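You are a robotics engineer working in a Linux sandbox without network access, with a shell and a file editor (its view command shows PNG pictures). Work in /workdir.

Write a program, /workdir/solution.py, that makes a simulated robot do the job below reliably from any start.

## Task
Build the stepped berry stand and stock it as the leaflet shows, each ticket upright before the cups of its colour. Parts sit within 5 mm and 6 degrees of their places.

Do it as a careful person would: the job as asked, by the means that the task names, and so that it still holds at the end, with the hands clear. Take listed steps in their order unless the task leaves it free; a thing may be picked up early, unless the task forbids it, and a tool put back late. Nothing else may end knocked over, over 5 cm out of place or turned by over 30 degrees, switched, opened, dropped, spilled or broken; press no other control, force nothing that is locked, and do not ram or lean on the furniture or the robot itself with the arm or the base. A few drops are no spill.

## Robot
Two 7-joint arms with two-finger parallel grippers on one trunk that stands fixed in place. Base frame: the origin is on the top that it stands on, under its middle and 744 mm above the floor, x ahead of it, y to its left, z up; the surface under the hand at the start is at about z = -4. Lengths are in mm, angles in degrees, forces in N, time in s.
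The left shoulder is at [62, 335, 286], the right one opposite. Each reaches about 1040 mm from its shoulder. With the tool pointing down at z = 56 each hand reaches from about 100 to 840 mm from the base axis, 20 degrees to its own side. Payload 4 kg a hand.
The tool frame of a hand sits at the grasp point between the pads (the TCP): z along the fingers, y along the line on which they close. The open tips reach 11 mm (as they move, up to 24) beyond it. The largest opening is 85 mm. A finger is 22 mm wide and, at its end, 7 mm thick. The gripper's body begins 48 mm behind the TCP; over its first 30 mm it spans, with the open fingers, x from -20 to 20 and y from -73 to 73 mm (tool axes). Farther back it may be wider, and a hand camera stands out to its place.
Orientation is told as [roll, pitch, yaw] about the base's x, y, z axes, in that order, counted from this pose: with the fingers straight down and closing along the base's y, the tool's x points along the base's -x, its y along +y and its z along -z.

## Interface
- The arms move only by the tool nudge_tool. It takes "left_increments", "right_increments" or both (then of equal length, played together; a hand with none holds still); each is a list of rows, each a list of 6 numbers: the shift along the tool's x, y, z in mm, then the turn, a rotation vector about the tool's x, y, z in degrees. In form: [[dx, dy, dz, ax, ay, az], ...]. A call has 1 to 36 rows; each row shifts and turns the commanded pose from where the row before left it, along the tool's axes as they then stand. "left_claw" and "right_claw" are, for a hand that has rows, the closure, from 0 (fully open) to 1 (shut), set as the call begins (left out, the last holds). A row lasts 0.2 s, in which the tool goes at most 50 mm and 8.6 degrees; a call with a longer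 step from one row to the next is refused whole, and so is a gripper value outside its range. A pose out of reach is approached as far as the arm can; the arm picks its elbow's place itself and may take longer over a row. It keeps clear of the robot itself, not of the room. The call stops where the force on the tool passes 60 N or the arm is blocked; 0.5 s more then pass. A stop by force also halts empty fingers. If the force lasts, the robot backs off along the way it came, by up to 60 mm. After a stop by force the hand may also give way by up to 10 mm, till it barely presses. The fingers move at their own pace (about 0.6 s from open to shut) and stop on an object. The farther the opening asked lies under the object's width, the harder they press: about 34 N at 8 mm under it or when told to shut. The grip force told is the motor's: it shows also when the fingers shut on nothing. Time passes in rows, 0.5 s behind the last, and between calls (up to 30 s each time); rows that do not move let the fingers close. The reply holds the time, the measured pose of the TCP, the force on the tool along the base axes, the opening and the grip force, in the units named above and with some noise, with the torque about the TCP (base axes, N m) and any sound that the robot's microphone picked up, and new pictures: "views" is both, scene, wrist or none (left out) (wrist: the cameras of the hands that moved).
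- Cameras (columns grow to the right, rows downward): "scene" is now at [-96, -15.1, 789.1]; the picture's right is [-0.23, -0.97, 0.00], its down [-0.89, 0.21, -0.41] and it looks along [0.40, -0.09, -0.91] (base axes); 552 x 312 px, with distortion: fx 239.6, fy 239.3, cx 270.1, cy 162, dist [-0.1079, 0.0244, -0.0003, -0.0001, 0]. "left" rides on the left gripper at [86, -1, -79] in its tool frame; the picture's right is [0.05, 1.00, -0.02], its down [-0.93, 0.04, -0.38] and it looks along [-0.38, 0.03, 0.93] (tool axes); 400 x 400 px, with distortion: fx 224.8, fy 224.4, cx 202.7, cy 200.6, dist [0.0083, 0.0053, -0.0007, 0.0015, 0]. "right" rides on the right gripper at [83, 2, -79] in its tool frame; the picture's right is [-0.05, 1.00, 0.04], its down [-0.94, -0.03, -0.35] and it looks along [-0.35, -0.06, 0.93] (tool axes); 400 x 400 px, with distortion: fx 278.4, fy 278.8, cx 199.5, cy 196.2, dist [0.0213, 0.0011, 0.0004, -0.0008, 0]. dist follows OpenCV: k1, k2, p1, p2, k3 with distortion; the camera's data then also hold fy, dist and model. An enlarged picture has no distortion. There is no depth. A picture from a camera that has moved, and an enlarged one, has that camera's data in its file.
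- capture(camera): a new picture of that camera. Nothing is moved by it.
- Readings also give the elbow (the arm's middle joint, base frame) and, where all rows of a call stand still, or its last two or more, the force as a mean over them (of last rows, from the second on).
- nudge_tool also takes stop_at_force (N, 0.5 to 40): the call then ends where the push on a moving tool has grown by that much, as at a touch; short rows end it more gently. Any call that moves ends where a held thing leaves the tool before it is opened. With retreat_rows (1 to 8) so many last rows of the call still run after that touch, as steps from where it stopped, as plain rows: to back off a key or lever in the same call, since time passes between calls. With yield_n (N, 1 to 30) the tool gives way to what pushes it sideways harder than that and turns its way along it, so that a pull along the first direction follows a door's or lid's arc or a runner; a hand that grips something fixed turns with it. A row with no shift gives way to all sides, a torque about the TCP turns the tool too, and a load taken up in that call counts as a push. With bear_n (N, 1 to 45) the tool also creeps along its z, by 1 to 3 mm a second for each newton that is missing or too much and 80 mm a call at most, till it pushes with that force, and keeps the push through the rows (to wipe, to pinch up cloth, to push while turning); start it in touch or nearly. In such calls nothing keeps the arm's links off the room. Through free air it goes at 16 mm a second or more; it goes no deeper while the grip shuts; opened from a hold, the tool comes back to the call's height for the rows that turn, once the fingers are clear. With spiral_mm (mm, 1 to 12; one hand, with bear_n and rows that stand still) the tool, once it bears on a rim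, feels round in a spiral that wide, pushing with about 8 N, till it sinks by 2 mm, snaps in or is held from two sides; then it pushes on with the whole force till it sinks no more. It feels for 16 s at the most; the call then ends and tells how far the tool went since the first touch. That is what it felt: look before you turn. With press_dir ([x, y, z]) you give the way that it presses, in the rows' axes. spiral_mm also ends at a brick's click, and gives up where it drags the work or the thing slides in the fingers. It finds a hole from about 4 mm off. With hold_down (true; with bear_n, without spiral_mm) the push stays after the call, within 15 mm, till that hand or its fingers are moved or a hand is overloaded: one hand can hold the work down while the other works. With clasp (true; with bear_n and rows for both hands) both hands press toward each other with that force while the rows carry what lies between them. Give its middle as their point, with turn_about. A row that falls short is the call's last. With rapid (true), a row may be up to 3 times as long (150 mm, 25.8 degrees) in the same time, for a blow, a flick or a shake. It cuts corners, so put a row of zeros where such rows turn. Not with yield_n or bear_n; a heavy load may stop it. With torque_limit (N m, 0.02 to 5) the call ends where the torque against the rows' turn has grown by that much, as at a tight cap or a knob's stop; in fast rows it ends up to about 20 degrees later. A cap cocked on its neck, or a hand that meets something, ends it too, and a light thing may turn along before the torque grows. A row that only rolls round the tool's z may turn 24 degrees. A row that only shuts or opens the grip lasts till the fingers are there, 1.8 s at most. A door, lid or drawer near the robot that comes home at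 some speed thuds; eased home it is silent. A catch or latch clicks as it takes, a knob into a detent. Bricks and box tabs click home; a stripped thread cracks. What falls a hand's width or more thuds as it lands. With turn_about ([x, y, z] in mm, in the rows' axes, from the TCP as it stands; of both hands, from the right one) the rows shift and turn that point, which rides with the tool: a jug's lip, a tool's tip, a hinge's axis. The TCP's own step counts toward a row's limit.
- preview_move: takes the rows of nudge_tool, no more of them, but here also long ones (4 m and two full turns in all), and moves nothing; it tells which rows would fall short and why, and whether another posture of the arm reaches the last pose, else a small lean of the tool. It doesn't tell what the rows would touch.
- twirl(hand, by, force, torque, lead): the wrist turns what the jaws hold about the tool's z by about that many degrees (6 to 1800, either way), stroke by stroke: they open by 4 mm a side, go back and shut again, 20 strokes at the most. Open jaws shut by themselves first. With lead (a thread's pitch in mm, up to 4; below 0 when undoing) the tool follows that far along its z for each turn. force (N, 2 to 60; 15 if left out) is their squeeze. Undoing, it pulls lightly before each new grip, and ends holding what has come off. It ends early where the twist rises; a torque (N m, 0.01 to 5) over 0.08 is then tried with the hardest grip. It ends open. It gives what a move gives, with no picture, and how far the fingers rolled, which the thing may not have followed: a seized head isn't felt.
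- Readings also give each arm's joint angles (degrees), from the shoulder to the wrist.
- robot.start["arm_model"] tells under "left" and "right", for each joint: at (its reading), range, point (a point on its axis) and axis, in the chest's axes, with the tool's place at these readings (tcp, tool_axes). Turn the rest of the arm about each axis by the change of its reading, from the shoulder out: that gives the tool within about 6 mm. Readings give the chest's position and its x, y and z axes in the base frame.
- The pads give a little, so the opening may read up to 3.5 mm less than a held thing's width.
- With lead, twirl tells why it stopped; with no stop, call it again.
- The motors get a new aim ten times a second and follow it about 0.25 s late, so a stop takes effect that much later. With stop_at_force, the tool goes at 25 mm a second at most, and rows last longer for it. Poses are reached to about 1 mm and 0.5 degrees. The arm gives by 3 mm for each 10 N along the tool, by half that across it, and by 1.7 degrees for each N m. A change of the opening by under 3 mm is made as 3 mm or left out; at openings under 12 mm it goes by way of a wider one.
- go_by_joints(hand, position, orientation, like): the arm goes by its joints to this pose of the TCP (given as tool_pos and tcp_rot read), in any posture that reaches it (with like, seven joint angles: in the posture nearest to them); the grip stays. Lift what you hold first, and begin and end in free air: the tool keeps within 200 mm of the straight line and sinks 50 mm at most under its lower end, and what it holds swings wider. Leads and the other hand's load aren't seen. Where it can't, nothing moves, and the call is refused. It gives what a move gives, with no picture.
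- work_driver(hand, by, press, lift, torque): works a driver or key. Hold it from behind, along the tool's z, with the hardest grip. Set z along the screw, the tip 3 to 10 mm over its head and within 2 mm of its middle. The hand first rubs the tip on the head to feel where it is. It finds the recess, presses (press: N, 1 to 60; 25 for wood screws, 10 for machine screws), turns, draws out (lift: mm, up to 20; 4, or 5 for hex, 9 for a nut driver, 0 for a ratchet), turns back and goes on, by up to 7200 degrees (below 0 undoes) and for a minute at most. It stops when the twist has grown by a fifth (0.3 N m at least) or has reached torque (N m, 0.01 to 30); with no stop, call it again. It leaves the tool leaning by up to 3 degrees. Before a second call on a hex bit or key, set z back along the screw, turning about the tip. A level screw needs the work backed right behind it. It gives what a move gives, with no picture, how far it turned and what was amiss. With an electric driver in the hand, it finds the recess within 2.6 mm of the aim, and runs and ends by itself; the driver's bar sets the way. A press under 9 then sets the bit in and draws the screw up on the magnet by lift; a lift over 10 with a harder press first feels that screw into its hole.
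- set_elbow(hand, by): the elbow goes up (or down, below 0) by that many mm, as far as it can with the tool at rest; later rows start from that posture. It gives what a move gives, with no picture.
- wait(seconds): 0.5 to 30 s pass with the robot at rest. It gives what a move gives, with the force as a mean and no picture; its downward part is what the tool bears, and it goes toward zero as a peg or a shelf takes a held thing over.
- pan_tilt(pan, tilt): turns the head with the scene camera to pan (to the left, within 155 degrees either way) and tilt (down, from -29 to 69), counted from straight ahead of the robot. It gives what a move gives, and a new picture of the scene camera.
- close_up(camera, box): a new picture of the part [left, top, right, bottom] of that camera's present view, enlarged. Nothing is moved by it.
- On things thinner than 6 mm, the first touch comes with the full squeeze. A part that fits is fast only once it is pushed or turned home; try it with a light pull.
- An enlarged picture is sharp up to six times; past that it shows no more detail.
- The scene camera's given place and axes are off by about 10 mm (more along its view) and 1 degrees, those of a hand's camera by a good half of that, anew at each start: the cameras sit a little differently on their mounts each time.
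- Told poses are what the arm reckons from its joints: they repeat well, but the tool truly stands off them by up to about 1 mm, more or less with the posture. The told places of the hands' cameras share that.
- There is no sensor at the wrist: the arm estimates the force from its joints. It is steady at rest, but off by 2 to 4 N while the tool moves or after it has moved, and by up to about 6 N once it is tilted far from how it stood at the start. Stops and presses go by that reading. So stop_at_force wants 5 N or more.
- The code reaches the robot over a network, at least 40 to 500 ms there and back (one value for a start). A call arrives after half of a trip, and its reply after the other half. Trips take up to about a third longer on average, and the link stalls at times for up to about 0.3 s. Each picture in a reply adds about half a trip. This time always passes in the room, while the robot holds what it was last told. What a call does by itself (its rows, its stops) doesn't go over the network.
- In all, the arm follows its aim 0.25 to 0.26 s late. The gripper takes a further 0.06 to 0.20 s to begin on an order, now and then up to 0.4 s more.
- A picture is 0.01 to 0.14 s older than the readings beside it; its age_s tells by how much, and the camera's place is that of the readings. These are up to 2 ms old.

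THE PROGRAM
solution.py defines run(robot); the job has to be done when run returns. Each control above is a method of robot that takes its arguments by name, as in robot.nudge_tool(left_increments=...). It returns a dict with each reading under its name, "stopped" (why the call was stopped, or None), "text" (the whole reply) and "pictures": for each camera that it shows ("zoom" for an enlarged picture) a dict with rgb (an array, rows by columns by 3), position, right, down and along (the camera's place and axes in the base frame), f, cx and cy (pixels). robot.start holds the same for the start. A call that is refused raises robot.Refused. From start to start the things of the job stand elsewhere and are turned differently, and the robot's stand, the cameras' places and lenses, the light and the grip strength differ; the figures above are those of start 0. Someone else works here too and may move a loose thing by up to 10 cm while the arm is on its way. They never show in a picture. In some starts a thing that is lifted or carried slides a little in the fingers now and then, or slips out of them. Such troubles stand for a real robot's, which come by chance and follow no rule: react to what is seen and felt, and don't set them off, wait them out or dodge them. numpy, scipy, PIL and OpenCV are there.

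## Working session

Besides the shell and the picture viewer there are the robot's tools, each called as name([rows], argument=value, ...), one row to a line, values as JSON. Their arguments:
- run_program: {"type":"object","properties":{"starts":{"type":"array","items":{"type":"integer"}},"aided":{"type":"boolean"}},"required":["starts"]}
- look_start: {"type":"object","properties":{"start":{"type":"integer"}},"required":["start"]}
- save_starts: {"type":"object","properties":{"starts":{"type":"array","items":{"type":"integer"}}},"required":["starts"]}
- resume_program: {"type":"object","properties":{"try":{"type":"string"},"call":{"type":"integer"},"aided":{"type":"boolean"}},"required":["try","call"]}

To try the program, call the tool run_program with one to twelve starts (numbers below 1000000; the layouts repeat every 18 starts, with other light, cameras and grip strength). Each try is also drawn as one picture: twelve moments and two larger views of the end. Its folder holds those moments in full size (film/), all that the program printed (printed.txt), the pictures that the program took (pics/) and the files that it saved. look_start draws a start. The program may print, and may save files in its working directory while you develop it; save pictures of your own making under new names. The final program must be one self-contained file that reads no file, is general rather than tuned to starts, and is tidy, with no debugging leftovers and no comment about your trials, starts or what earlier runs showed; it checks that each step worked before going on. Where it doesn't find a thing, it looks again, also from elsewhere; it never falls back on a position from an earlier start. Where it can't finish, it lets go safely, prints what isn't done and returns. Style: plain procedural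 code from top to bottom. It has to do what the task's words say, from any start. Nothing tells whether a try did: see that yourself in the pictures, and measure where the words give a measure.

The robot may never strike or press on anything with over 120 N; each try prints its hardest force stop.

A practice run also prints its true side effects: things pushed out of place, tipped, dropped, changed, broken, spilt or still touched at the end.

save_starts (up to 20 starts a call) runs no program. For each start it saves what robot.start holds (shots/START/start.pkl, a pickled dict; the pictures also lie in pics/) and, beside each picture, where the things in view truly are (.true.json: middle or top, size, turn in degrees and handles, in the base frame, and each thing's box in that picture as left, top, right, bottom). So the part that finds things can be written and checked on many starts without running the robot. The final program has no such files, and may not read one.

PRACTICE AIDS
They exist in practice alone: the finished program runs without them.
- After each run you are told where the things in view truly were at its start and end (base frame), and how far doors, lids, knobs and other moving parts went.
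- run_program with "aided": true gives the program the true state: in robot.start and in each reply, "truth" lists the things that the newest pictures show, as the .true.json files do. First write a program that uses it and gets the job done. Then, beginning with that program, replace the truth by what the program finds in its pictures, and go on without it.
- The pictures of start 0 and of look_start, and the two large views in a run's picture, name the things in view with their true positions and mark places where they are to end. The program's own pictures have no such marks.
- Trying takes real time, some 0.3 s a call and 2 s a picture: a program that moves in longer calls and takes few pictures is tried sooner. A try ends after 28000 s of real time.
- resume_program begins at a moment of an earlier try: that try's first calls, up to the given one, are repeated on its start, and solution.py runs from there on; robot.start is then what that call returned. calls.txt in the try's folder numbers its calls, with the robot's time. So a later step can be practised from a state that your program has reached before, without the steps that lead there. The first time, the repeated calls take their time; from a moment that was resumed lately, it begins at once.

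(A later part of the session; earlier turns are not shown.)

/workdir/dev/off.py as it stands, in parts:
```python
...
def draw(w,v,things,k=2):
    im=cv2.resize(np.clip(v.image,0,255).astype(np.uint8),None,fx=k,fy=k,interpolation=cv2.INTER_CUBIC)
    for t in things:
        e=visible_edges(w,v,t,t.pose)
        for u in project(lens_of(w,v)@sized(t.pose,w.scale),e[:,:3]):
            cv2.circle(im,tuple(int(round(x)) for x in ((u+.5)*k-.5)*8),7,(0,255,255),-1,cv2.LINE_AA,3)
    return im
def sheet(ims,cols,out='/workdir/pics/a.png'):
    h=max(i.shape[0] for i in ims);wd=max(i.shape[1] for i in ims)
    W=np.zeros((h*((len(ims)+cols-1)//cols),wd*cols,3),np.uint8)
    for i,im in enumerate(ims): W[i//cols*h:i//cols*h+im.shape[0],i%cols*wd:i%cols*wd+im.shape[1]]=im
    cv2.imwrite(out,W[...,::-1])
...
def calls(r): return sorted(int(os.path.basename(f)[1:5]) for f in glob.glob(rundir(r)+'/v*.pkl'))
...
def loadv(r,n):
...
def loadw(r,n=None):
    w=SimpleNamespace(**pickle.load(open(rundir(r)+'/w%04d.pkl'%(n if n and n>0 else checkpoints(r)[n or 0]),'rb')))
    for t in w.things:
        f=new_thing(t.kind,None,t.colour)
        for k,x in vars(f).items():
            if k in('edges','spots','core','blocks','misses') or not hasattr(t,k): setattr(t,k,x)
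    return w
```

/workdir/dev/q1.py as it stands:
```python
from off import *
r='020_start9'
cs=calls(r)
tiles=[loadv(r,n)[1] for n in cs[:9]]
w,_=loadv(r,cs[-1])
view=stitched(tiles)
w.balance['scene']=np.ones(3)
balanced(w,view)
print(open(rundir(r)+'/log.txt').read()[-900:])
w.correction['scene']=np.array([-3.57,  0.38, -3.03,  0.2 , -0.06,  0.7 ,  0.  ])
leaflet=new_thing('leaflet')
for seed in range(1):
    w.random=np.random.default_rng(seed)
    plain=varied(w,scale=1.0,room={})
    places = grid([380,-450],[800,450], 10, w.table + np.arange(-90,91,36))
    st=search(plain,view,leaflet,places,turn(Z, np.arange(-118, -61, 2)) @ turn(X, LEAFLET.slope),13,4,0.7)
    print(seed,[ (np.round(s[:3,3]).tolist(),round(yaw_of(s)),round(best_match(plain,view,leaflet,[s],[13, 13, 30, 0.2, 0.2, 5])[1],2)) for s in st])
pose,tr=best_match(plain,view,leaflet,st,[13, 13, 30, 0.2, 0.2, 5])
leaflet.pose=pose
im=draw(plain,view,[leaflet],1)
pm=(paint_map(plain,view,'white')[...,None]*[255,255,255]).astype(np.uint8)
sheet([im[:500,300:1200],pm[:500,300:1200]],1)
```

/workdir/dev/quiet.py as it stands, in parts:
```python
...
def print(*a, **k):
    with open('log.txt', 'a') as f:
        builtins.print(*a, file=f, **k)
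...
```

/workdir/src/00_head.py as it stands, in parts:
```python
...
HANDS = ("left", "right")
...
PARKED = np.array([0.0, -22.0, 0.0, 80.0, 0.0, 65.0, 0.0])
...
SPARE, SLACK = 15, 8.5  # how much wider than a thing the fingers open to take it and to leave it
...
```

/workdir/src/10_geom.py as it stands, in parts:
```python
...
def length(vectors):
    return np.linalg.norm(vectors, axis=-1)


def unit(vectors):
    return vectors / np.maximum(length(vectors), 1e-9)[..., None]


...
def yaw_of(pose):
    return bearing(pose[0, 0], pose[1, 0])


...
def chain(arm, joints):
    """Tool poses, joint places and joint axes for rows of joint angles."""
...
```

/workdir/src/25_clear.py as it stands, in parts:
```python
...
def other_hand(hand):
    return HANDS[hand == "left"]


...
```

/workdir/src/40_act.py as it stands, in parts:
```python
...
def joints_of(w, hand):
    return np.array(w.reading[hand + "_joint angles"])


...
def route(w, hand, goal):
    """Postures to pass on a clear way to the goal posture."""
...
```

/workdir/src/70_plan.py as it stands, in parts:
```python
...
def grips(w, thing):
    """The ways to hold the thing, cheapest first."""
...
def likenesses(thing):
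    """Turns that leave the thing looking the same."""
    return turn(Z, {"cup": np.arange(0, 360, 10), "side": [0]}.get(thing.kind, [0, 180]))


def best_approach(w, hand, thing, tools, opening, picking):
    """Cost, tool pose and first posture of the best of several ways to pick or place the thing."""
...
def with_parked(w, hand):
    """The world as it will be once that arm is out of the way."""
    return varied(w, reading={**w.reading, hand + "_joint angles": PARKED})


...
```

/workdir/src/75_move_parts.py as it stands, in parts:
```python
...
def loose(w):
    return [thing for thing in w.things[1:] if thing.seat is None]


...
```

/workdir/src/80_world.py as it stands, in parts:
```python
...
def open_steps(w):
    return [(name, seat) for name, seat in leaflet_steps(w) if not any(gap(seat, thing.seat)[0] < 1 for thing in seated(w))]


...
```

run_program(starts=[6,8,13,14,11,12], aided=true)

```text
start 6: the program ran to its end; ended at 2660 s after 2235 calls; force stops 0; side effects: bs blueberry1 broken; picture: runs/022_start6/film.png
truly, at the start (base frame, mm): grooved plinth middle [263.0, 53.0, 14.0], turned -94.0 degrees; stepped side middle [441.0, 205.0, 59.0], turned 88.0 degrees; stepped side middle [490.0, 204.0, 59.0], turned 88.0 degrees; cup tread middle [171.0, 457.0, 3.0], turned 90.0 degrees; cup tread middle [294.0, 359.0, 3.0], turned -89.0 degrees; cup tread middle [391.0, 361.0, 3.0], turned -99.0 degrees; cranberry cup middle [194.0, -277.0, 29.0], turned -80.0 degrees; cranberry cup middle [338.0, -446.0, 29.0], turned 23.0 degrees; cranberry cup middle [559.0, -266.0, 29.0], turned 162.0 degrees; cranberry ticket middle [406.0, -256.0, 20.0], turned -93.0 degrees; blueberry cup middle [226.0, -165.0, 29.0],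 turned -106.0 degrees; blueberry cup middle [-10.0, -194.0, 29.0], turned 32.0 degrees; blueberry cup middle [430.0, -64.0, 29.0], turned -80.0 degrees; blueberry ticket middle [410.0, -184.0, 21.0], turned -93.0 degrees; gooseberry cup middle [342.0, -383.0, 29.0], turned 162.0 degrees; gooseberry cup middle [101.0, -166.0, 29.0], turned 80.0 degrees
truly, at the end (base frame, mm): grooved plinth middle [263.0, 53.0, 14.0], turned -94.0 degrees; stepped side middle [441.0, 205.0, 59.0], turned 88.0 degrees; stepped side middle [490.0, 204.0, 59.0], turned 88.0 degrees; cup tread middle [171.0, 457.0, 3.0], turned 90.0 degrees; cup tread middle [294.0, 359.0, 3.0], turned -89.0 degrees; cup tread middle [391.0, 361.0, 3.0], turned -99.0 degrees; cranberry cup middle [193.0, -276.0, 29.0], turned -76.0 degrees; cranberry cup middle [339.0, -449.0, 29.0], turned 20.0 degrees; cranberry cup middle [559.0, -266.0, 29.0], turned 162.0 degrees; cranberry ticket middle [406.0, -256.0, 20.0], turned -93.0 degrees; blueberry cup middle [301.0, -165.0, 29.0], turned -107.0 degrees; blueberry cup middle [-10.0, -195.0, 29.0], turned 29.0 degrees; blueberry cup middle [430.0, -64.0, 29.0], turned -78.0 degrees; blueberry ticket middle [410.0, -184.0, 21.0], turned -93.0 degrees; gooseberry cup middle [342.0, -383.0, 29.0], turned 162.0 degrees; gooseberry cup middle [101.0, -166.0, 29.0], turned 80.0 degrees

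start 8: the program ran to its end; ended at 1942 s after 1436 calls; force stops 0; side effects: none; picture: runs/022_start8/film.png
truly, at the start (base frame, mm): grooved plinth middle [396.0, 38.0, 14.0], turned -21.0 degrees; stepped side middle [576.0, 355.0, 56.0], turned 73.0 degrees; stepped side middle [620.0, 342.0, 56.0], turned 73.0 degrees; cup tread middle [207.0, 398.0, 4.0], turned -121.0 degrees; cup tread middle [373.0, 366.0, 4.0], turned -96.0 degrees; cup tread middle [474.0, 421.0, 4.0], turned -109.0 degrees; cranberry cup middle [166.0, -338.0, 28.0], turned -75.0 degrees; cranberry cup middle [576.0, -322.0, 28.0], turned -45.0 degrees; cranberry cup middle [375.0, -246.0, 28.0], turned -57.0 degrees; cranberry ticket middle [446.0, -271.0, 20.0], turned -96.0 degrees; blueberry cup middle [111.0, 93.0, 28.0], turned -148.0 degrees; blueberry cup middle [341.0, -196.0, 28.0], turned -163.0 degrees; blueberry cup middle [297.0, -364.0, 28.0], turned -156.0 degrees; blueberry ticket middle [439.0, -339.0, 20.0], turned 84.0 degrees; gooseberry cup middle [209.0, 136.0, 28.0], turned -40.0 degrees; gooseberry cup middle [255.0, -217.0, 28.0], turned 61.0 degrees
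truly, at the end (base frame, mm): grooved plinth middle [396.0, 38.0, 14.0], turned -21.0 degrees; stepped side middle [576.0, 355.0, 56.0], turned 73.0 degrees; stepped side middle [620.0, 342.0, 56.0], turned 73.0 degrees; cup tread middle [207.0, 398.0, 4.0], turned -121.0 degrees; cup tread middle [373.0, 366.0, 4.0], turned -96.0 degrees; cup tread middle [474.0, 421.0, 4.0], turned -109.0 degrees; cranberry cup middle [166.0, -338.0, 28.0], turned -75.0 degrees; cranberry cup middle [576.0, -322.0, 28.0], turned -45.0 degrees; cranberry cup middle [375.0, -246.0, 28.0], turned -59.0 degrees; cranberry ticket middle [446.0, -271.0, 20.0], turned -96.0 degrees; blueberry cup middle [111.0, 96.0, 28.0], turned -155.0 degrees; blueberry cup middle [341.0, -195.0, 28.0], turned -166.0 degrees; blueberry cup middle [298.0, -367.0, 28.0], turned -156.0 degrees; blueberry ticket middle [439.0, -339.0, 20.0], turned 84.0 degrees; gooseberry cup middle [209.0, 135.0, 28.0], turned -33.0 degrees; gooseberry cup middle [255.0, -217.0, 28.0], turned 61.0 degrees

start 13: the program ran to its end; ended at 1306 s after 1136 calls; force stops 0; side effects: bs gooseberry1 broken; bs gooseberry1 is still touched; picture: runs/022_start13/film.png
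truly, at the start (base frame, mm): grooved plinth middle [400.0, -39.0, 11.0], turned -88.0 degrees; stepped side middle [440.0, 339.0, 55.0], turned 72.0 degrees; stepped side middle [486.0, 324.0, 55.0], turned 72.0 degrees; cup tread middle [87.0, 125.0, 1.0], turned -78.0 degrees; cup tread middle [216.0, 244.0, 1.0], turned -80.0 degrees; cup tread middle [315.0, 301.0, 1.0], turned -83.0 degrees; cranberry cup middle [283.0, -502.0, 26.0], turned 87.0 degrees; cranberry cup middle [636.0, -374.0, 26.0], turned 28.0 degrees; cranberry cup middle [118.0, -199.0, 26.0], turned -89.0 degrees; cranberry ticket middle [493.0, -316.0, 17.0], turned -90.0 degrees; blueberry cup middle [596.0, -258.0, 26.0], turned -68.0 degrees; blueberry cup middle [197.0, -109.0, 26.0], turned 110.0 degrees; blueberry cup middle [414.0, -437.0, 26.0], turned 80.0 degrees; blueberry ticket middle [493.0, -245.0, 17.0], turned -90.0 degrees; gooseberry cup middle [340.0, -253.0, 26.0], turned 63.0 degrees; gooseberry cup middle [345.0, -407.0, 26.0], turned 144.0 degrees
truly, at the end (base frame, mm): grooved plinth middle [400.0, -39.0, 11.0], turned -88.0 degrees; stepped side middle [440.0, 339.0, 55.0], turned 72.0 degrees; stepped side middle [486.0, 324.0, 55.0], turned 72.0 degrees; cup tread middle [87.0, 125.0, 1.0], turned -78.0 degrees; cup tread middle [216.0, 244.0, 1.0], turned -80.0 degrees; cranberry cup middle [283.0, -502.0, 26.0], turned 87.0 degrees; cranberry cup middle [636.0, -374.0, 26.0], turned 28.0 degrees; cranberry cup middle [119.0, -199.0, 26.0], turned -96.0 degrees; cranberry ticket middle [493.0, -316.0, 17.0], turned -90.0 degrees; blueberry cup middle [596.0, -258.0, 26.0], turned -68.0 degrees; blueberry cup middle [197.0, -109.0, 26.0], turned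 110.0 degrees; blueberry cup middle [415.0, -437.0, 26.0], turned 83.0 degrees; blueberry ticket middle [493.0, -245.0, 17.0], turned -90.0 degrees; gooseberry cup middle [347.0, -236.0, 21.0], turned 76.0 degrees; gooseberry cup middle [345.0, -407.0, 26.0], turned 144.0 degrees; gooseberry ticket middle [492.0, -388.0, 17.0], turned -90.0 degrees

start 14: the program ran to its end; ended at 1870 s after 1377 calls; force stops 0; side effects: none; picture: runs/022_start14/film.png
truly, at the start (base frame, mm): grooved plinth middle [227.0, 125.0, 17.0], turned -5.0 degrees; stepped side middle [559.0, 425.0, 62.0], turned 76.0 degrees; stepped side middle [607.0, 413.0, 62.0], turned 76.0 degrees; cup tread middle [141.0, 432.0, 6.0], turned 2.0 degrees; cup tread middle [340.0, 444.0, 6.0], turned -98.0 degrees; cup tread middle [435.0, 375.0, 6.0], turned -105.0 degrees; cranberry cup middle [506.0, -23.0, 32.0], turned -2.0 degrees; cranberry cup middle [319.0, -313.0, 32.0], turned 157.0 degrees; cranberry cup middle [175.0, -92.0, 32.0], turned 164.0 degrees; cranberry ticket middle [427.0, -235.0, 23.0], turned -96.0 degrees; blueberry cup middle [410.0, 116.0, 32.0], turned 100.0 degrees; blueberry cup middle [184.0, -386.0, 32.0], turned -71.0 degrees; blueberry cup middle [416.0, -51.0, 32.0], turned 146.0 degrees; blueberry ticket middle [435.0, -163.0, 23.0], turned 84.0 degrees; gooseberry cup middle [261.0, -132.0, 32.0], turned 6.0 degrees; gooseberry cup middle [399.0, -423.0, 32.0], turned -131.0 degrees
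truly, at the end (base frame, mm): grooved plinth middle [227.0, 125.0, 17.0], turned -5.0 degrees; stepped side middle [559.0, 425.0, 62.0], turned 76.0 degrees; stepped side middle [607.0, 413.0, 62.0], turned 76.0 degrees; cup tread middle [141.0, 432.0, 6.0], turned 2.0 degrees; cup tread middle [340.0, 444.0, 6.0], turned -98.0 degrees; cup tread middle [435.0, 375.0, 6.0], turned -105.0 degrees; cranberry cup middle [506.0, -23.0, 32.0], turned -2.0 degrees; cranberry cup middle [319.0, -313.0, 32.0], turned 160.0 degrees; cranberry cup middle [175.0, -92.0, 32.0], turned 171.0 degrees; cranberry ticket middle [427.0, -235.0, 23.0], turned -96.0 degrees; blueberry cup middle [410.0, 117.0, 32.0], turned 107.0 degrees; blueberry cup middle [184.0, -386.0, 32.0], turned -71.0 degrees; blueberry cup middle [418.0, -52.0, 32.0], turned 139.0 degrees; blueberry ticket middle [435.0, -163.0, 23.0], turned 84.0 degrees; gooseberry cup middle [261.0, -132.0, 32.0], turned 6.0 degrees; gooseberry cup middle [399.0, -423.0, 32.0], turned -131.0 degrees

start 11: the program ran to its end; ended at 659 s after 552 calls; force stops 0; side effects: the hand isn't clear of bs blueberry0; picture: runs/022_start11/film.png
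truly, at the start (base frame, mm): grooved plinth middle [374.0, 52.0, 16.0], turned -93.0 degrees; stepped side middle [582.0, 306.0, 60.0], turned 59.0 degrees; stepped side middle [623.0, 281.0, 60.0], turned 59.0 degrees; cup tread middle [236.0, 362.0, 6.0], turned -109.0 degrees; cup tread middle [388.0, 347.0, 6.0], turned -100.0 degrees; cup tread middle [483.0, 353.0, 6.0], turned -98.0 degrees; cranberry cup middle [183.0, 77.0, 31.0], turned -113.0 degrees; cranberry cup middle [506.0, -227.0, 31.0], turned -33.0 degrees; cranberry cup middle [186.0, -325.0, 31.0], turned -126.0 degrees; cranberry ticket middle [430.0, -301.0, 23.0], turned -100.0 degrees; blueberry cup middle [267.0, -185.0, 31.0], turned -115.0 degrees; blueberry cup middle [560.0, -334.0, 31.0], turned 47.0 degrees; blueberry ticket middle [417.0, -372.0, 23.0], turned 80.0 degrees; gooseberry cup middle [128.0, -223.0, 31.0], turned 66.0 degrees; gooseberry cup middle [525.0, -67.0, 31.0], turned 157.0 degrees; gooseberry cup middle [260.0, -442.0, 31.0], turned -28.0 degrees
truly, at the end (base frame, mm): grooved plinth middle [374.0, 52.0, 16.0], turned -93.0 degrees; stepped side middle [582.0, 306.0, 60.0], turned 59.0 degrees; stepped side middle [623.0, 281.0, 60.0], turned 59.0 degrees; cup tread middle [236.0, 362.0, 6.0], turned -109.0 degrees; cup tread middle [388.0, 347.0, 6.0], turned -100.0 degrees; cup tread middle [483.0, 353.0, 6.0], turned -98.0 degrees; cranberry cup middle [184.0, 81.0, 31.0], turned -121.0 degrees; cranberry cup middle [506.0, -227.0, 31.0], turned -33.0 degrees; cranberry cup middle [186.0, -325.0, 31.0], turned -126.0 degrees; cranberry ticket middle [430.0, -301.0, 23.0], turned -100.0 degrees; blueberry cup middle [271.0, -191.0, 31.0], turned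 -113.0 degrees; blueberry cup middle [560.0, -334.0, 31.0], turned 47.0 degrees; blueberry ticket middle [417.0, -372.0, 23.0], turned 80.0 degrees; gooseberry cup middle [128.0, -223.0, 31.0], turned 66.0 degrees; gooseberry cup middle [260.0, -442.0, 31.0], turned -28.0 degrees; gooseberry ticket middle [442.0, -231.0, 23.0], turned 80.0 degrees

start 12: the program ran to its end; ended at 1732 s after 1244 calls; force stops 0; side effects: none; picture: runs/022_start12/film.png
truly, at the start (base frame, mm): grooved plinth middle [335.0, 50.0, 10.0], turned -105.0 degrees; stepped side middle [551.0, 316.0, 56.0], turned 84.0 degrees; stepped side middle [600.0, 311.0, 56.0], turned 84.0 degrees; cup tread middle [177.0, 515.0, 0.0], turned -128.0 degrees; cup tread middle [379.0, 365.0, 0.0], turned -93.0 degrees; cup tread middle [483.0, 355.0, 0.0], turned -102.0 degrees; cranberry cup middle [333.0, -142.0, 26.0], turned -136.0 degrees; cranberry cup middle [258.0, -155.0, 26.0], turned -162.0 degrees; cranberry cup middle [309.0, -238.0, 26.0], turned -119.0 degrees; cranberry ticket middle [405.0, -269.0, 17.0], turned -102.0 degrees; blueberry cup middle [287.0, -390.0, 26.0], turned 159.0 degrees; blueberry cup middle [484.0, -136.0, 26.0], turned 129.0 degrees; blueberry cup middle [517.0, -69.0, 26.0], turned -51.0 degrees; blueberry ticket middle [389.0, -341.0, 17.0], turned 78.0 degrees; gooseberry cup middle [169.0, -248.0, 26.0], turned -176.0 degrees; gooseberry cup middle [105.0, -21.0, 26.0], turned 151.0 degrees
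truly, at the end (base frame, mm): grooved plinth middle [335.0, 50.0, 10.0], turned -105.0 degrees; stepped side middle [551.0, 316.0, 56.0], turned 84.0 degrees; stepped side middle [600.0, 311.0, 56.0], turned 84.0 degrees; cup tread middle [177.0, 515.0, 0.0], turned -128.0 degrees; cup tread middle [379.0, 365.0, 0.0], turned -93.0 degrees; cup tread middle [483.0, 355.0, 0.0], turned -102.0 degrees; cranberry cup middle [334.0, -141.0, 26.0], turned -136.0 degrees; cranberry cup middle [258.0, -154.0, 26.0], turned -163.0 degrees; cranberry cup middle [314.0, -240.0, 26.0], turned -117.0 degrees; cranberry ticket middle [405.0, -269.0, 17.0], turned -102.0 degrees; blueberry cup middle [484.0, -136.0, 26.0], turned 129.0 degrees; blueberry cup middle [517.0, -69.0, 26.0], turned -51.0 degrees; blueberry ticket middle [389.0, -341.0, 17.0], turned 78.0 degrees; gooseberry cup middle [168.0, -249.0, 26.0], turned -177.0 degrees; gooseberry cup middle [105.0, -21.0, 26.0], turned 151.0 degrees; gooseberry cup middle [480.0, -364.0, 26.0], turned -98.0 degrees
```

```bash
cd /workdir && python3 - <<'EOF'
import re,collections
H=collections.defaultdict(list)
for s in (6,8,13,14,11,12):
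    print('##',s,end=' ')
    for l in open(f'runs/022_start{s}/log.txt'):
        if l.startswith(('CUP','T ','strength')) or 'stopped' in l or 'GLIDE' in l: print(('\n' if l[0]!='s' else '')+l.strip()[:75],end=' | '); continue
        g=re.findall(r'([\d.]+?\.?\d):(-?[\d.]+)/([\d.]+)(?:\^(-?\d+))?',re.sub(r'(?<![\d])\.+',' ',l))
        for k,r,f,h in g:
            if h: H[min(round(float(f)/0.1)*0.1,1.0)].append(int(h))
        c=[x for x in g if float(x[2])>0.2]
        print((f'{c[0][0]}>{g[-1][0]}:{g[-1][1]}/{float(g[-1][2]):.1f}' if c else 'none')+('S' if 'STOP' in l else ''),end='  ')
    print()
for f in sorted(H): print(round(f,1),len(H[f]),sorted(collections.Counter(H[f]).items()))
EOF
```

```text
## 6 strength 53.4 | strength 58.1 | 
CUP left 46.6 [194.0, -277.0, 29.0] | 1.1>1.7:-1.8/1.0  1.6>2.2:-2.1/1.1  1.0>2.3:-2.1/1.1  1.2>2.4:-3.4/3.2  1.0>2.4:-2.1/1.1  1.4>2.6:-2.1/1.1  
CUP right 46.6 [338.0, -446.0, 29.0] | 1.0>3.3:-3.4/1.4  2.1>3.3:-3.4/1.3  2.1>2.1:-2.1/0.8  2.1>2.7:-2.6/0.9  2.4>3.0:-3.1/1.1  2.0>2.4:-2.6/0.8  
CUP left 46.6 [-10.0, -194.0, 29.0] | 1.4>2.1:-2.1/0.9  1.8>2.6:-2.6/1.0  1.4>2.6:-2.6/1.4  1.4>2.1:-2.1/0.9  1.8>2.3:-1.8/0.8  
[1641] nudge_tool stopped: stopped in row 2 (left hand): the held thing lef | 1.5>2.3:-2.1/0.5S  
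CUP left 46.6 [430.0, -64.0, 29.0] | 1.7>2.4:-2.6/1.0  1.4>2.7:-2.6/1.2  1.6>2.9:-3.1/1.2  2.0>2.9:-3.8/3.8  2.2>2.7:-2.6/1.0  1.7>2.4:-2.1/0.8  
## 8 strength 46.5 | strength 47.3 | 
CUP right 44.1 [375.0, -246.0, 28.0] | 1.5>1.5:-1.2/0.8  1.4>2.1:-1.7/1.2  1.8>1.8:-1.7/1.0  1.7>1.7:-1.7/0.8  1.6>2.2:-2.0/1.4  2.0>2.0:-2.0/0.9  
CUP right 44.1 [111.0, 93.0, 28.0] | 1.0>2.4:-2.5/1.3  2.2>2.2:-2.0/0.9  2.1>2.6:-1.7/0.9  1.6>2.4:-2.5/1.1  2.2>2.2:-2.0/0.9  2.1>2.1:-2.0/0.9  
CUP right 44.1 [341.0, -196.0, 28.0] | 1.0>1.7:-1.2/1.0  1.6>1.7:-1.2/0.8  1.2>1.8:-1.7/1.4  1.7>1.7:-1.7/0.9  1.6>2.1:-1.7/1.4  1.1>2.3:-2.0/1.4  
GLIDE 1017 wanted [ -6.95  81.08 -45.6  -14.19  -1.16  -0.36] miss [  2.2   | 
T the left hand fell short | 
CUP right 44.1 [209.0, 136.0, 28.0] | 1.0>2.4:-2.0/1.2  2.2>2.2:-2.0/0.9  2.1>2.7:-2.5/1.4  2.4>2.4:-2.5/1.1  2.2>2.2:-2.0/0.8  2.1>2.7:-2.5/1.3  
## 13 strength 33.2 | strength 32.4 | 
T the left arm fell short | 
CUP left 46.1 [118.0, -199.0, 26.0] | 1.4>1.4:-1.5/0.9  1.1>1.7:-1.8/0.9  1.5>2.3:-2.5/1.0  2.1>2.1:-2.2/0.9  2.0>2.4:-2.2/1.0  2.1>2.1:-2.2/0.8  
CUP left 46.1 [197.0, -109.0, 26.0] | 1.8>2.2:-2.2/1.4  1.8>2.2:-2.2/1.1  1.0>1.8:-1.8/0.9  1.6>2.2:-1.8/0.8  1.7>2.2:-2.2/1.2  1.8>2.3:-2.2/1.2  
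CUP right 46.1 [414.0, -437.0, 26.0] | 1.0>2.8:-2.5/1.3  2.3>2.3:-2.5/0.8  2.1>2.6:-2.5/1.2  2.2>2.7:-2.5/0.9  2.3>2.3:-2.5/0.8  2.1>2.6:-2.5/1.1  
T the left arm fell short | 
## 14 strength 29.7 | strength 29.5 | 
CUP left 46.9 [319.0, -313.0, 32.0] | 1.2>2.2:-1.9/1.1  2.0>2.4:-1.9/0.9  2.1>2.1:-1.9/0.9  1.8>2.4:-1.9/1.2  2.1>2.1:-1.9/0.9  1.8>2.4:-1.9/1.2  
CUP left 46.9 [175.0, -92.0, 32.0] | 1.0>2.4:-2.6/1.3  2.2>2.2:-1.9/0.8  2.0>2.0:-1.9/0.9  1.8>2.6:-2.6/1.1  2.2>2.7:-2.6/1.3  2.2>2.2:-1.9/0.8  
CUP right 46.9 [410.0, 116.0, 32.0] | 1.2>2.6:-2.6/1.0  2.2>2.3:-1.9/0.8  1.8>2.6:-2.6/1.1  2.2>2.2:-1.9/0.9  2.0>2.6:-2.6/1.3  2.2>2.2:-1.9/0.9  
CUP left 46.9 [416.0, -51.0, 32.0] | 1.0>2.1:-1.6/1.2  1.7>2.2:-1.6/1.3  1.7>1.7:-1.6/0.8  1.5>2.1:-1.6/1.4  1.7>2.2:-1.6/1.2  1.7>1.7:-1.6/0.8  
## 11 strength 55.8 | strength 55.9 | 
CUP right 46.1 [183.0, 77.0, 31.0] | 1.0>1.5:-1.7/0.8  1.4>2.0:-2.1/1.3  1.8>1.8:-1.7/1.3  1.6>2.2:-2.1/1.7  2.0>2.0:-2.1/1.4  1.7>1.7:-1.7/0.9  
CUP left 46.1 [267.0, -185.0, 31.0] | 1.1>2.2:-2.1/1.4  2.0>2.0:-2.1/1.4  2.0>2.0:-2.1/1.2  1.0>2.2:-2.1/1.5  2.0>2.0:-2.1/1.5  1.8>1.8:-2.1/1.1  
T the left arm fell short | 
## 12 strength 27.3 | strength 29.5 | 
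CUP right 47.4 [333.0, -142.0, 26.0] | 1.1>1.6:-1.5/1.1  1.2>1.7:-1.5/1.1  1.0>1.7:-1.5/1.3  1.0>1.5:-0.9/0.9  1.1>1.6:-1.5/0.9  1.2>1.7:-1.5/1.0  
CUP left 47.4 [258.0, -155.0, 26.0] | 1.1>1.5:-1.5/0.8  1.2>1.7:-1.5/1.1  1.5>1.5:-1.5/0.9  1.1>1.6:-1.5/1.2  1.4>1.4:-0.9/0.8  1.1>1.6:-1.5/0.9  
CUP left 47.4 [309.0, -238.0, 26.0] | 1.0>2.1:-1.8/0.9  1.7>2.4:-1.8/0.8  1.7>2.2:-1.8/0.9  1.8>1.8:-1.8/0.8  1.7>2.2:-1.8/1.1  1.8>2.3:-1.8/1.2  
GLIDE 881 wanted [  48.25   82.01 -121.29  -14.87   12.67    1.72] miss [-5 | 
T the left hand fell short | 
CUP left 47.4 [169.0, -248.0, 26.0] | 1.8>2.3:-1.8/1.2  1.8>2.3:-1.8/1.4  1.8>2.2:-1.8/1.3  1.8>1.8:-1.8/1.0  1.6>2.1:-1.8/0.9  1.7>2.2:-1.8/1.1  
0.2 8 [(0, 2), (8, 1), (11, 3), (12, 2)]
0.3 43 [(0, 3), (1, 2), (3, 1), (4, 1), (5, 2), (7, 1), (8, 1), (9, 1), (11, 1), (12, 24), (13, 6)]
0.4 50 [(0, 2), (1, 3), (2, 3), (3, 1), (6, 2), (9, 1), (11, 3), (12, 30), (13, 5)]
0.5 48 [(0, 1), (3, 1), (4, 1), (9, 1), (10, 1), (11, 1), (12, 38), (13, 4)]
0.6 38 [(12, 32), (13, 6)]
0.7 23 [(11, 2), (12, 16), (13, 5)]
0.8 31 [(1, 1), (12, 25), (13, 5)]
0.9 13 [(11, 1), (12, 10), (13, 2)]
1.0 40 [(11, 1), (12, 32), (13, 7)]
```

```bash
cd /workdir && grep -n "3\.2[0-9]\|/3\.[78]\|STOP" runs/022_start6/log.txt | cut -c1-330; sed -n 11,12p runs/022_start6/log.txt | cut -c1-420; grep -h "GLIDE" runs/022_start*/log.txt | cut -c1-330; for s in 13 11; do tail -4 runs/022_start$s/calls.txt; done
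```

```text
7:   ..1.2:-1.4/0.39 .1.5:-1.4/0.41 1.6:-1.4/0.29 1.7:-1.1/0.30 1.8:-1.1/0.33 2.0:-1.8/0.76 2.1:-1.8/0.77 2.2:-1.8/0.57 2.3:-1.8/0.63 2.4:-3.4/3.21 
24:   ....1.5:-1.8/0.59 1.6:-1.8/0.61 1.7:-1.4/0.31 1.8:-1.4/0.36 2.0:-1.4/0.63 2.1:-2.1/0.76 2.2:-2.1/0.64 2.3:-2.1/0.51 STOP........
29:   ........2.0:-1.8/0.54 2.1:-1.8/0.24 2.2:-1.8/0.23 2.3:-1.8/0.37 2.4:-2.6/0.74 2.6:-2.1/0.74 2.7:-2.1/0.71 2.8:-2.1/0.80 2.9:-3.8/3.81 
   1.0:-1.4/0.24^0 .......2.0:-2.1/0.39^12 2.1:-2.1/0.61^12 2.2:-2.1/0.54^12 2.3:-1.8/0.33^12 2.4:-1.8/0.66^12 2.6:-1.8/0.74^12 2.7:-2.6/0.57^12 2.8:-2.6/0.77^12 2.9:-2.6/0.57^12 3.0:-2.6/0.56^12 3.2:-2.6/0.44^12 3.3:-3.4/1.40^13 
   .........2.1:-2.1/0.47^12 2.2:-2.1/0.71^13 2.3:-2.1/0.43^12 2.4:-2.1/0.57^13 2.6:-1.8/0.50^12 2.7:-3.1/0.73^12 2.8:-2.6/0.70^12 2.9:-2.6/0.59^12 3.0:-2.6/0.44^12 3.2:-2.6/0.43^12 3.3:-3.4/1.33^13 
   GLIDE 881 wanted [  48.25   82.01 -121.29  -14.87   12.67    1.72] miss [-56.69 -82.67  65.28  11.48  -9.22  -1.57] [ 71.2  82.7  -1.7  14.9   1.1 101.9 -52.4] [ 71.7  86.1   0.5   2.3  -0.6 106.4 -52.3] clock: 1234.4
   GLIDE 1017 wanted [ -6.95  81.08 -45.6  -14.19  -1.16  -0.36] miss [  2.2  -19.93   5.38   2.4    0.4   -0.11] [ 70.   75.2  -7.   19.9   6.4  99.3 -96. ] [ 71.   80.6  -3.    2.1   3.2  99.8 -95.2] clock: 1378.3
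1133 1300.7 s capture
1134 1301.4 s nudge_tool
1135 1302.8 s nudge_tool
1136 1305.8 s go_by_joints
549 647.7 s wait
550 649.1 s nudge_tool
551 651.1 s nudge_tool
552 658.8 s go_by_joints
```

View /workdir/runs/022_start13/film.png

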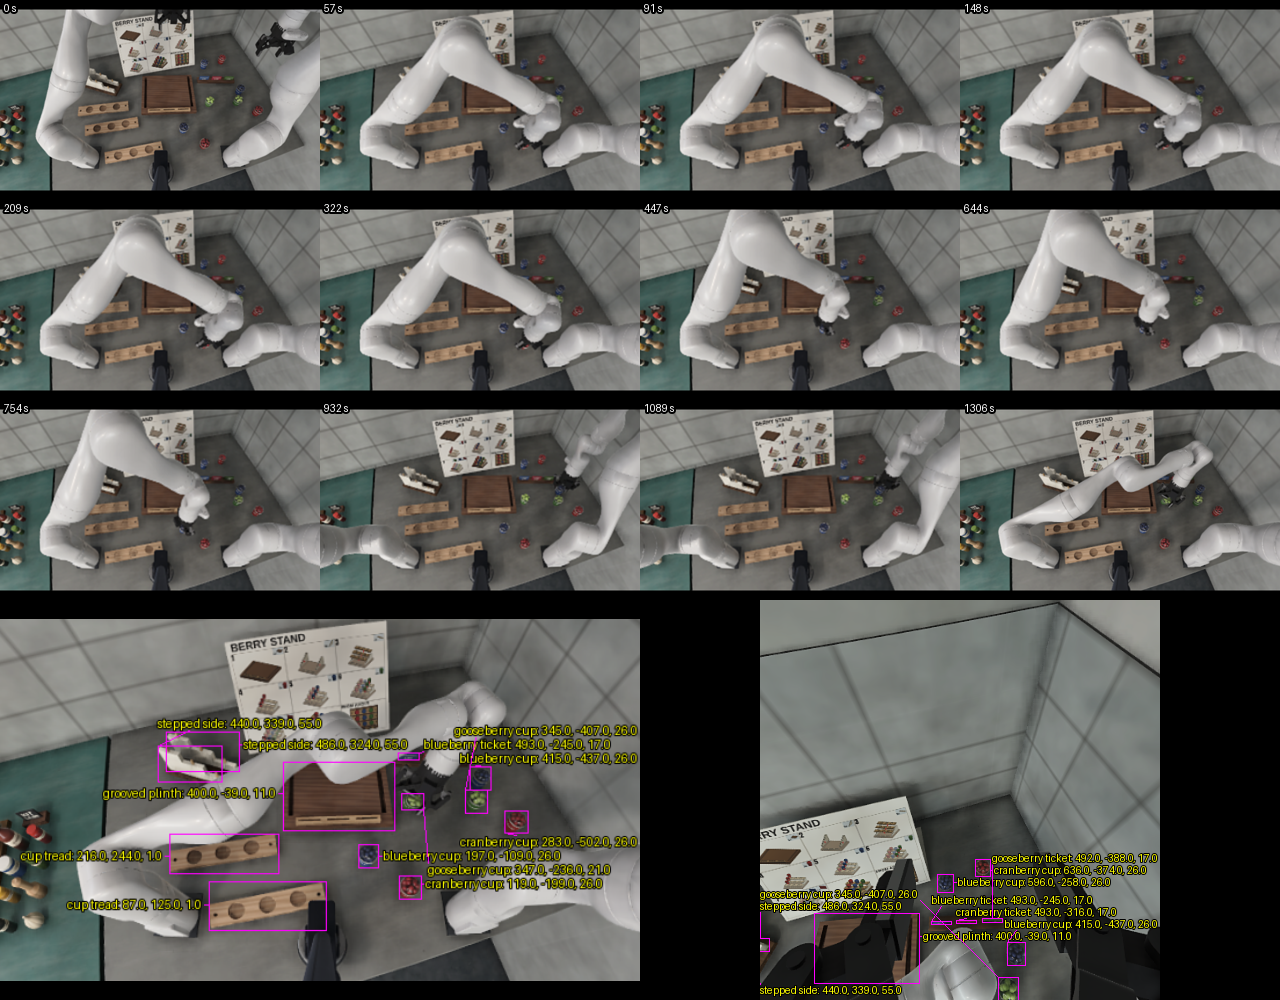

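```bash
cd /workdir && grep -h watch runs/021*/log.txt | awk '{print $NF}' | sort -n | head -30 | tr '\n' ' '; sed -n 284,300p runs/021_start5/log.txt | cut -c1-120; sed -n 283,293p runs/021_start8/log.txt | cut -c1-120;  sed -n 281,297p runs/021_start17/log.txt | cut -c1-120; cd dev; python3 -c "
from off import *
for r in ('021_start5','021_start8','021_start17'):
    print([(c,loadv(r,c)[1].camera[0]) for c in calls(r) if c>550])
"
```

```text
0.0 0.0 0.0 0.0 0.0 0.66 0.66 0.66 0.67 0.67 0.67 0.67 0.68 0.68 0.68 0.68 0.69 0.69 0.69 0.69 0.69 0.69 0.69 0.7 0.7 0.7 0.7 0.7 0.7 0.71   stand [ 0.64  0.68 -0.07 -0.32] 0.74
  seat blue ticket [ 0.47  0.15 -0.31 -0.03 -0.06  0.56] 1.0
== call 551 clock 929.5 cpu 114
green ticket left cost 5.3 lean 24 [ 534.66 -329.2     3.53]
  loose [-0.08 -0.32  0.   -0.15] 1.0
  loose [-0.1  -0.18 -0.01 -0.01] 1.0
  loose [-0.04 -0.17 -0.02 -0.02] 1.0
  loose [-0.14  0.32 -0.01  0.  ] 1.0
  grip -4.0 -0.2 34.5
  board 1.0 1.0  held [-0.08  0.42 -0.04  0.15  0.    0.12] 3.5 34.8
  watch [ 0.  0. -0.] 0.0
TROUBLE: the stand is not where it was.
== call 569 clock 973.0 cpu 117
  board 1.0 1.0  held [ 0.06  0.13  0.03 -0.15 -0.   -0.03] 3.5 34.2
TROUBLE: go_by_joints was refused: it found no way there; nothing moved.
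== call 573 clock 977.0 cpu 117
  board 1.0 1.0  held [-0.01 -0.03 -0.01  0.11  0.    0.04] 3.5 34.3
== call 547 clock 910.9 cpu 106
red ticket right cost 5.0 lean 24 [ 446.22 -270.66    2.02]
  loose [ 0.54  0.05 -0.    0.05] 1.0
  loose [ 0.   -0.07  0.01  0.04] 1.0
  loose [-0.09  0.04 -0.02 -0.01] 1.0
  loose [-0.17 -0.03 -0.03  0.03] 0.98
  grip -4.0 -0.2 53.8
  board 1.0 1.0  held [-0.06 -0.12 -0.01 -0.15  0.   -0.11] 3.5 53.9
  watch [0. 0. 0.] 0.0
TROUBLE: the stand is not where it was.
== call 565 clock 941.9 cpu 109
  loose [-0.41 -0.26  0.01 -0.05] 1.0
  loose [-0.04 -0.13  0.01  0.17] 1.0
  loose [-0.25  0.36  0.    0.08] 1.0
  loose [ 0.72 -0.08  0.   -0.21] 1.0
  grip -4.0 0.2 55.4
  board 0.96 1.0  held [ 0.01 -0.22 -0.01 -0.14  0.    0.  ] 4.4 55.9
  watch [0.21 0.01 0.23] 0.78
  board 0.52 0.6 SLID  held [ 1.58 -0.46 -0.86  0.1   0.62 -0.12] 4.4 55.6
  stand [-0.38 -0.01  0.05  0.18] 0.63
  board 0.43 0.53 SLID  held [-12.55  -0.29  13.58   0.08  10.47   0.02] 4.4 55.6
  stand [ 0.08 -0.18  0.   -0.03] 0.59
  board 0.67 1.0 SLID  held [ 10.31  -0.19  -0.01  -0.   -11.25  -0.17] 4.4 55.8
  in [  4.21  -0.05   0.83   0.22 -11.56   0.09]
  board 0.88 0.98 SLID  held [ 0.64 -0.07  1.84  0.6  -0.05  0.26] 4.4 56.0
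  stand [ 0.19 -0.16 -0.01 -0.08] 0.53
  board 1.0 1.0  held [-0.    0.09  0.    0.01  0.   -0.04] 4.4 55.7
  in [ 0.15  0.19  2.48 -0.15 -0.01 -0.  ]
[(551, 'r'), (556, 'l'), (558, 'l'), (560, 'l'), (562, 'l'), (565, 'l'), (569, 's'), (570, 'l'), (574, 'l'), (577, 'l')]
[(553, 'r'), (555, 'r'), (557, 'r'), (559, 'r'), (562, 'r'), (565, 's'), (567, 'r'), (573, 's'), (574, 's'), (575, 's'), (576, 's'), (577, 's'), (578, 's'), (579, 's'), (580, 's'), (581, 's'), (584, 's'), (586, 'r'), (592, 's'), (593, 's'), (594, 's'), (595, 's'), (596, 's'), (597, 's'), (598, 's'), (599, 's'), (600, 's'), (603, 's'), (605, 'r'), (611, 's'), (612, 's'), (613, 's'), (614, 's'), (615, 's'), (616, 's'), (617, 's'), (618, 's'), (619, 's'), (622, 's'), (627, 's'), (628, 's'), (629, 's'), (630, 's'), (631, 's'), (632, 's'), (633, 's'), (634, 's'), (635, 's')]
[(552, 'r'), (554, 'r'), (556, 'r'), (558, 'r'), (561, 'r'), (565, 's'), (566, 'r'), (567, 's'), (569, 'r'), (570, 's'), (574, 'r'), (575, 's'), (578, 'r'), (579, 's'), (583, 'r'), (587, 'r'), (591, 'r'), (593, 'r'), (595, 'r'), (597, 'r'), (600, 'r'), (601, 's'), (605, 's'), (606, 'r'), (608, 'r'), (612, 'r'), (616, 'r'), (620, 'r'), (622, 'r'), (624, 'r'), (626, 'r'), (629, 'r'), (633, 's'), (634, 'r'), (636, 'r'), (637, 's'), (641, 'r'), (644, 'r'), (645, 's'), (649, 'r'), (653, 'r'), (656, 's'), (657, 's'), (658, 's'), (659, 's'), (660, 's'), (661, 's'), (662, 's'), (663, 's'), (664, 's')]
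```

```bash
cd /workdir/dev; python3 -c "
from off import *
ims=[]
for r,n in (('021_start5',569),('021_start8',565),('021_start17',567),('021_start17',566),('021_start17',569),('021_start17',574)):
    w,v=loadv(r,n);v.image*=1.2; ims.append(draw(w,v,[t for t in w.held.values() if t],1)[:,:480])
    print(joints_of(w,'left'),joints_of(w,'right'))
sheet(ims,3)
"
```

```text
[  80.5   56.5   32.9   55.4  -18.1   96.8 -155.5] [  0.5 -22.    0.2  80.    0.4  65.1  -0.4]
[ -0.7 -21.9   0.   79.8  -0.9  65.2   1. ] [  54.7   26.5  -27.8  116.6   45.6   54.6 -134. ]
[ -0.3 -22.   -0.3  80.    0.   64.9  -0.1] [ 54.6  46.7  -0.3  65.5  11.7  62.5 -65.4]
[ -0.3 -22.   -0.3  80.    0.   64.9  -0.1] [ 54.6  46.7  -0.3  65.5  11.7  62.5 -65.4]
[ -0.3 -22.   -0.3  80.    0.   64.9  -0.1] [ 54.6  50.4  -0.1  69.1  11.9  55.4 -66.1]
[ -0.3 -22.   -0.3  80.    0.   64.9  -0.1] [ 47.   56.   -5.4  57.4   5.4  66.8 -57.6]
```

View /workdir/pics/a.png

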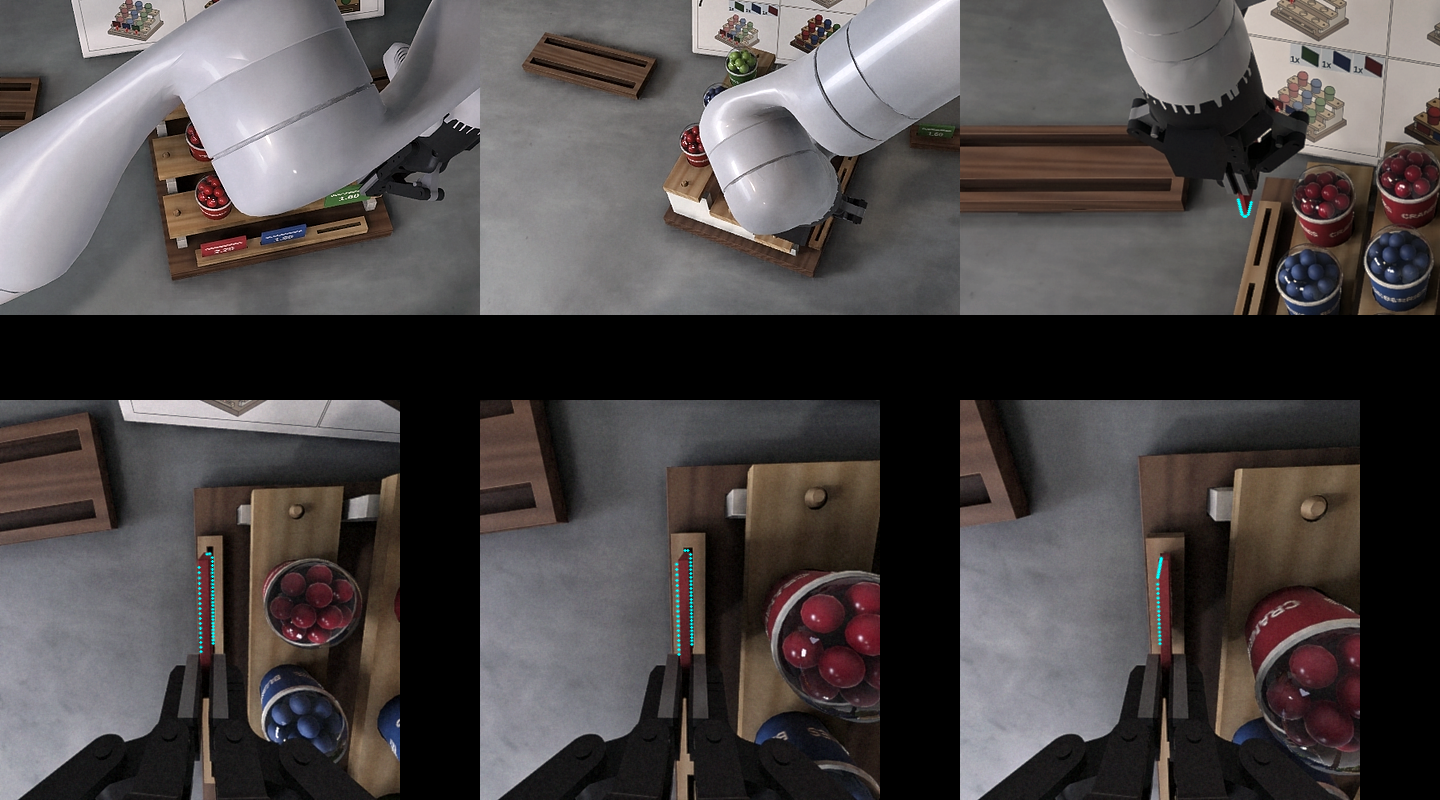

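```bash
cd /workdir/dev; cat > q3.py <<'EOF'
from off import *
import resource
w=loadw('021_start15',-1)
name,seat=open_steps(w)[0]
t=[t for t in loose(w) if t.name==name][0]
print(t.pose[:3,3],yaw_of(t.pose),w.leaflet[:3,3],length(w.leaflet[:3,0]),w.top.low,w.top.high,w.scale)
for g in grips(w,t)[:4]:
    for h in HANDS:
        W=with_parked(w,other_hand(h))
        print(h,g.pose[:3,3],best_approach(W,h,t,t.pose@likenesses(t)@g.pose,g.width+SPARE,True)[0],best_approach(W,h,t,w.plinth.pose@seat@likenesses(t)@g.pose,g.width+SLACK,False)[0])
print([(x.name,x.pose[:3,3].round()) for x in w.things if x.pose is not None][:6], [x.name for x in w.things if x.pose is None])
EOF
python3 q3.py; cat >> q1.py <<'EOF'
import resource;print(resource.getrusage(0).ru_maxrss/1e3)
EOF
python3 q1.py | tail -1; python3 -c "
from off import *
import resource;print(resource.getrusage(0).ru_maxrss/1e3)"; sed -n 4,9p ../runs/021_start15/log.txt | cut -c1-400
```

```text
[402.23 154.41  -6.21] 89.6909174435695 [ 603.13 -220.61   -6.41] 0.966773080915245 [-700, np.int64(-590)] [np.int64(191), np.int64(624)] 1.0839447801474027
left [ 0.    0.   21.63] inf 0.04199526255921723
right [ 0.    0.   21.63] inf 0.12281402686494966
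left [ 3.98  0.   23.5 ] inf 0.05108303938486758
right [ 3.98  0.   23.5 ] inf 0.19578565903897396
left [-3.98  0.   23.5 ] inf 0.4845497706755416
right [-3.98  0.   23.5 ] inf 0.07769974002412143
left [25.    0.   21.63] inf 0.042805599964677685
right [25.    0.   21.63] inf 0.13529749515392991
[('plinth', array([ 347., -192.,   -6.])), ('tread', array([ 288., -192.,   39.])), ('tread', array([402., 154.,  -6.])), ('tread', array([ 359., -192.,   73.])), ('side', array([358., -58.,  -2.])), ('side', array([ 360., -325.,   -2.]))] []
481.512
85.728
leaflet ['red', 'blue', 'green'] [21 21] [np.float64(44.47780539772727), np.float64(46.49334161931818), np.float64(32.92107599431818)]
  tread 1.0  tread 1.0  tread 1.0  side 0.81  side 0.8  red cup 0.9  green cup 0.87  blue cup 0.92  red cup 0.86  green cup 0.78  blue cup 0.87  red cup 0.82  green cup 0.0  blue cup 0.11  red ticket 1.0  green ticket 1.0  blue ticket 1.0  green cup 0.86  blue cup 0.76looked [ 239.53 -444.88   -6.41] []
== call 68 clock 142.4 cpu 38
side right cost 2.5 lean 0 [529.07 136.05  -2.28]
  loose [ 0.51  0.32 -0.    0.28] 0.89
  loose [ 0.1  -0.1  -0.15  0.01] 0.9
```

```bash
cd /workdir/dev; cat > q4.py <<'EOF'
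from off import *
w,v=loadv('021_start5',577)
st=joints_of(w,'left')
for j in route(w,'left',PARKED):
    p=chain(w.arms['left'],np.linspace(st,j,9))[0][:,:3,3]
    print(st,j,length(p-np.linspace(p[0],p[-1],9)).max(),length(np.cross(p-p[0],unit(p[-1]-p[0]))).max(),min(p[0,2],p[-1,2])-p[:,2].min()); st=j
EOF
python3 q4.py; sed -n 5,22p ../runs/021_start14/log.txt | cut -c1-250; grep -B3 -A3 refused ../runs/020_start12/log.txt | cut -c1-150
```

```text
[  79.4   53.    33.3   47.8  -16.8  107.  -156.1] [  0. -22.   0.  80.   0.  65.   0.] 144.20265894762574 142.48850075241154 0.0
  tread 0.96  tread 0.96  tread 0.4  side 0.76  side 0.77  red cup 0.92  green cup 0.82  blue cup 0.83  red cup 0.91  green cup 0.78  blue cup 0.81  red cup 0.9  green cup 0.74  blue cup 0.27  red ticket 1.0  green ticket 1.0  blue ticket 1.0  tread 
  tread 0.48looked [272.35 572.61  -0.1 ] ['tread']
  tread 1.0looked [ 33.57 596.78  -0.1 ] []
== call 76 clock 171.8 cpu 39
side left cost 7.9 lean 24 [605.91 413.05   3.93]
  loose [-0.86 -0.65 -0.03 -0.12] 0.81
  loose [ 0.17  0.13 -0.03 -0.01] 0.74
  loose [-0.74 -0.27 -0.01  0.15] 0.73
  loose [0.   0.1  0.   0.07] 0.17
  side 0.33TROUBLE: the side is not where it was.
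== call 86 clock 192.1 cpu 43
  side 0.77missing []
side left cost 8.2 lean 24 [559.08 423.71   3.93]
  loose [ 0.45  0.54 -0.08  0.12] 0.84
  loose [ 0.16  0.06 -0.03 -0.03] 0.82
  loose [ 0.02  0.08  0.02 -0.01] 0.71
  loose [0.   0.08 0.   0.07] 1.0
  grip -8.0 -0.2 29.2
  loose [-0.01  0.15 -0.01 -0.06] 1.0
  grip -4.0 -0.1 33.0
  board 0.64 0.8 SLID  held [-2.05  0.48  7.52 -0.32  2.59 -0.12] 3.9 33.2
TROUBLE: go_by_joints was refused: it found no way there; nothing moved.
== call 538 clock 942.6 cpu 88
  board 0.8 0.83  held [-0.   -0.1   0.   -0.05 -0.   -0.03] 3.9 33.5
  watch [-0.12  0.16 -0.05] 0.65
```

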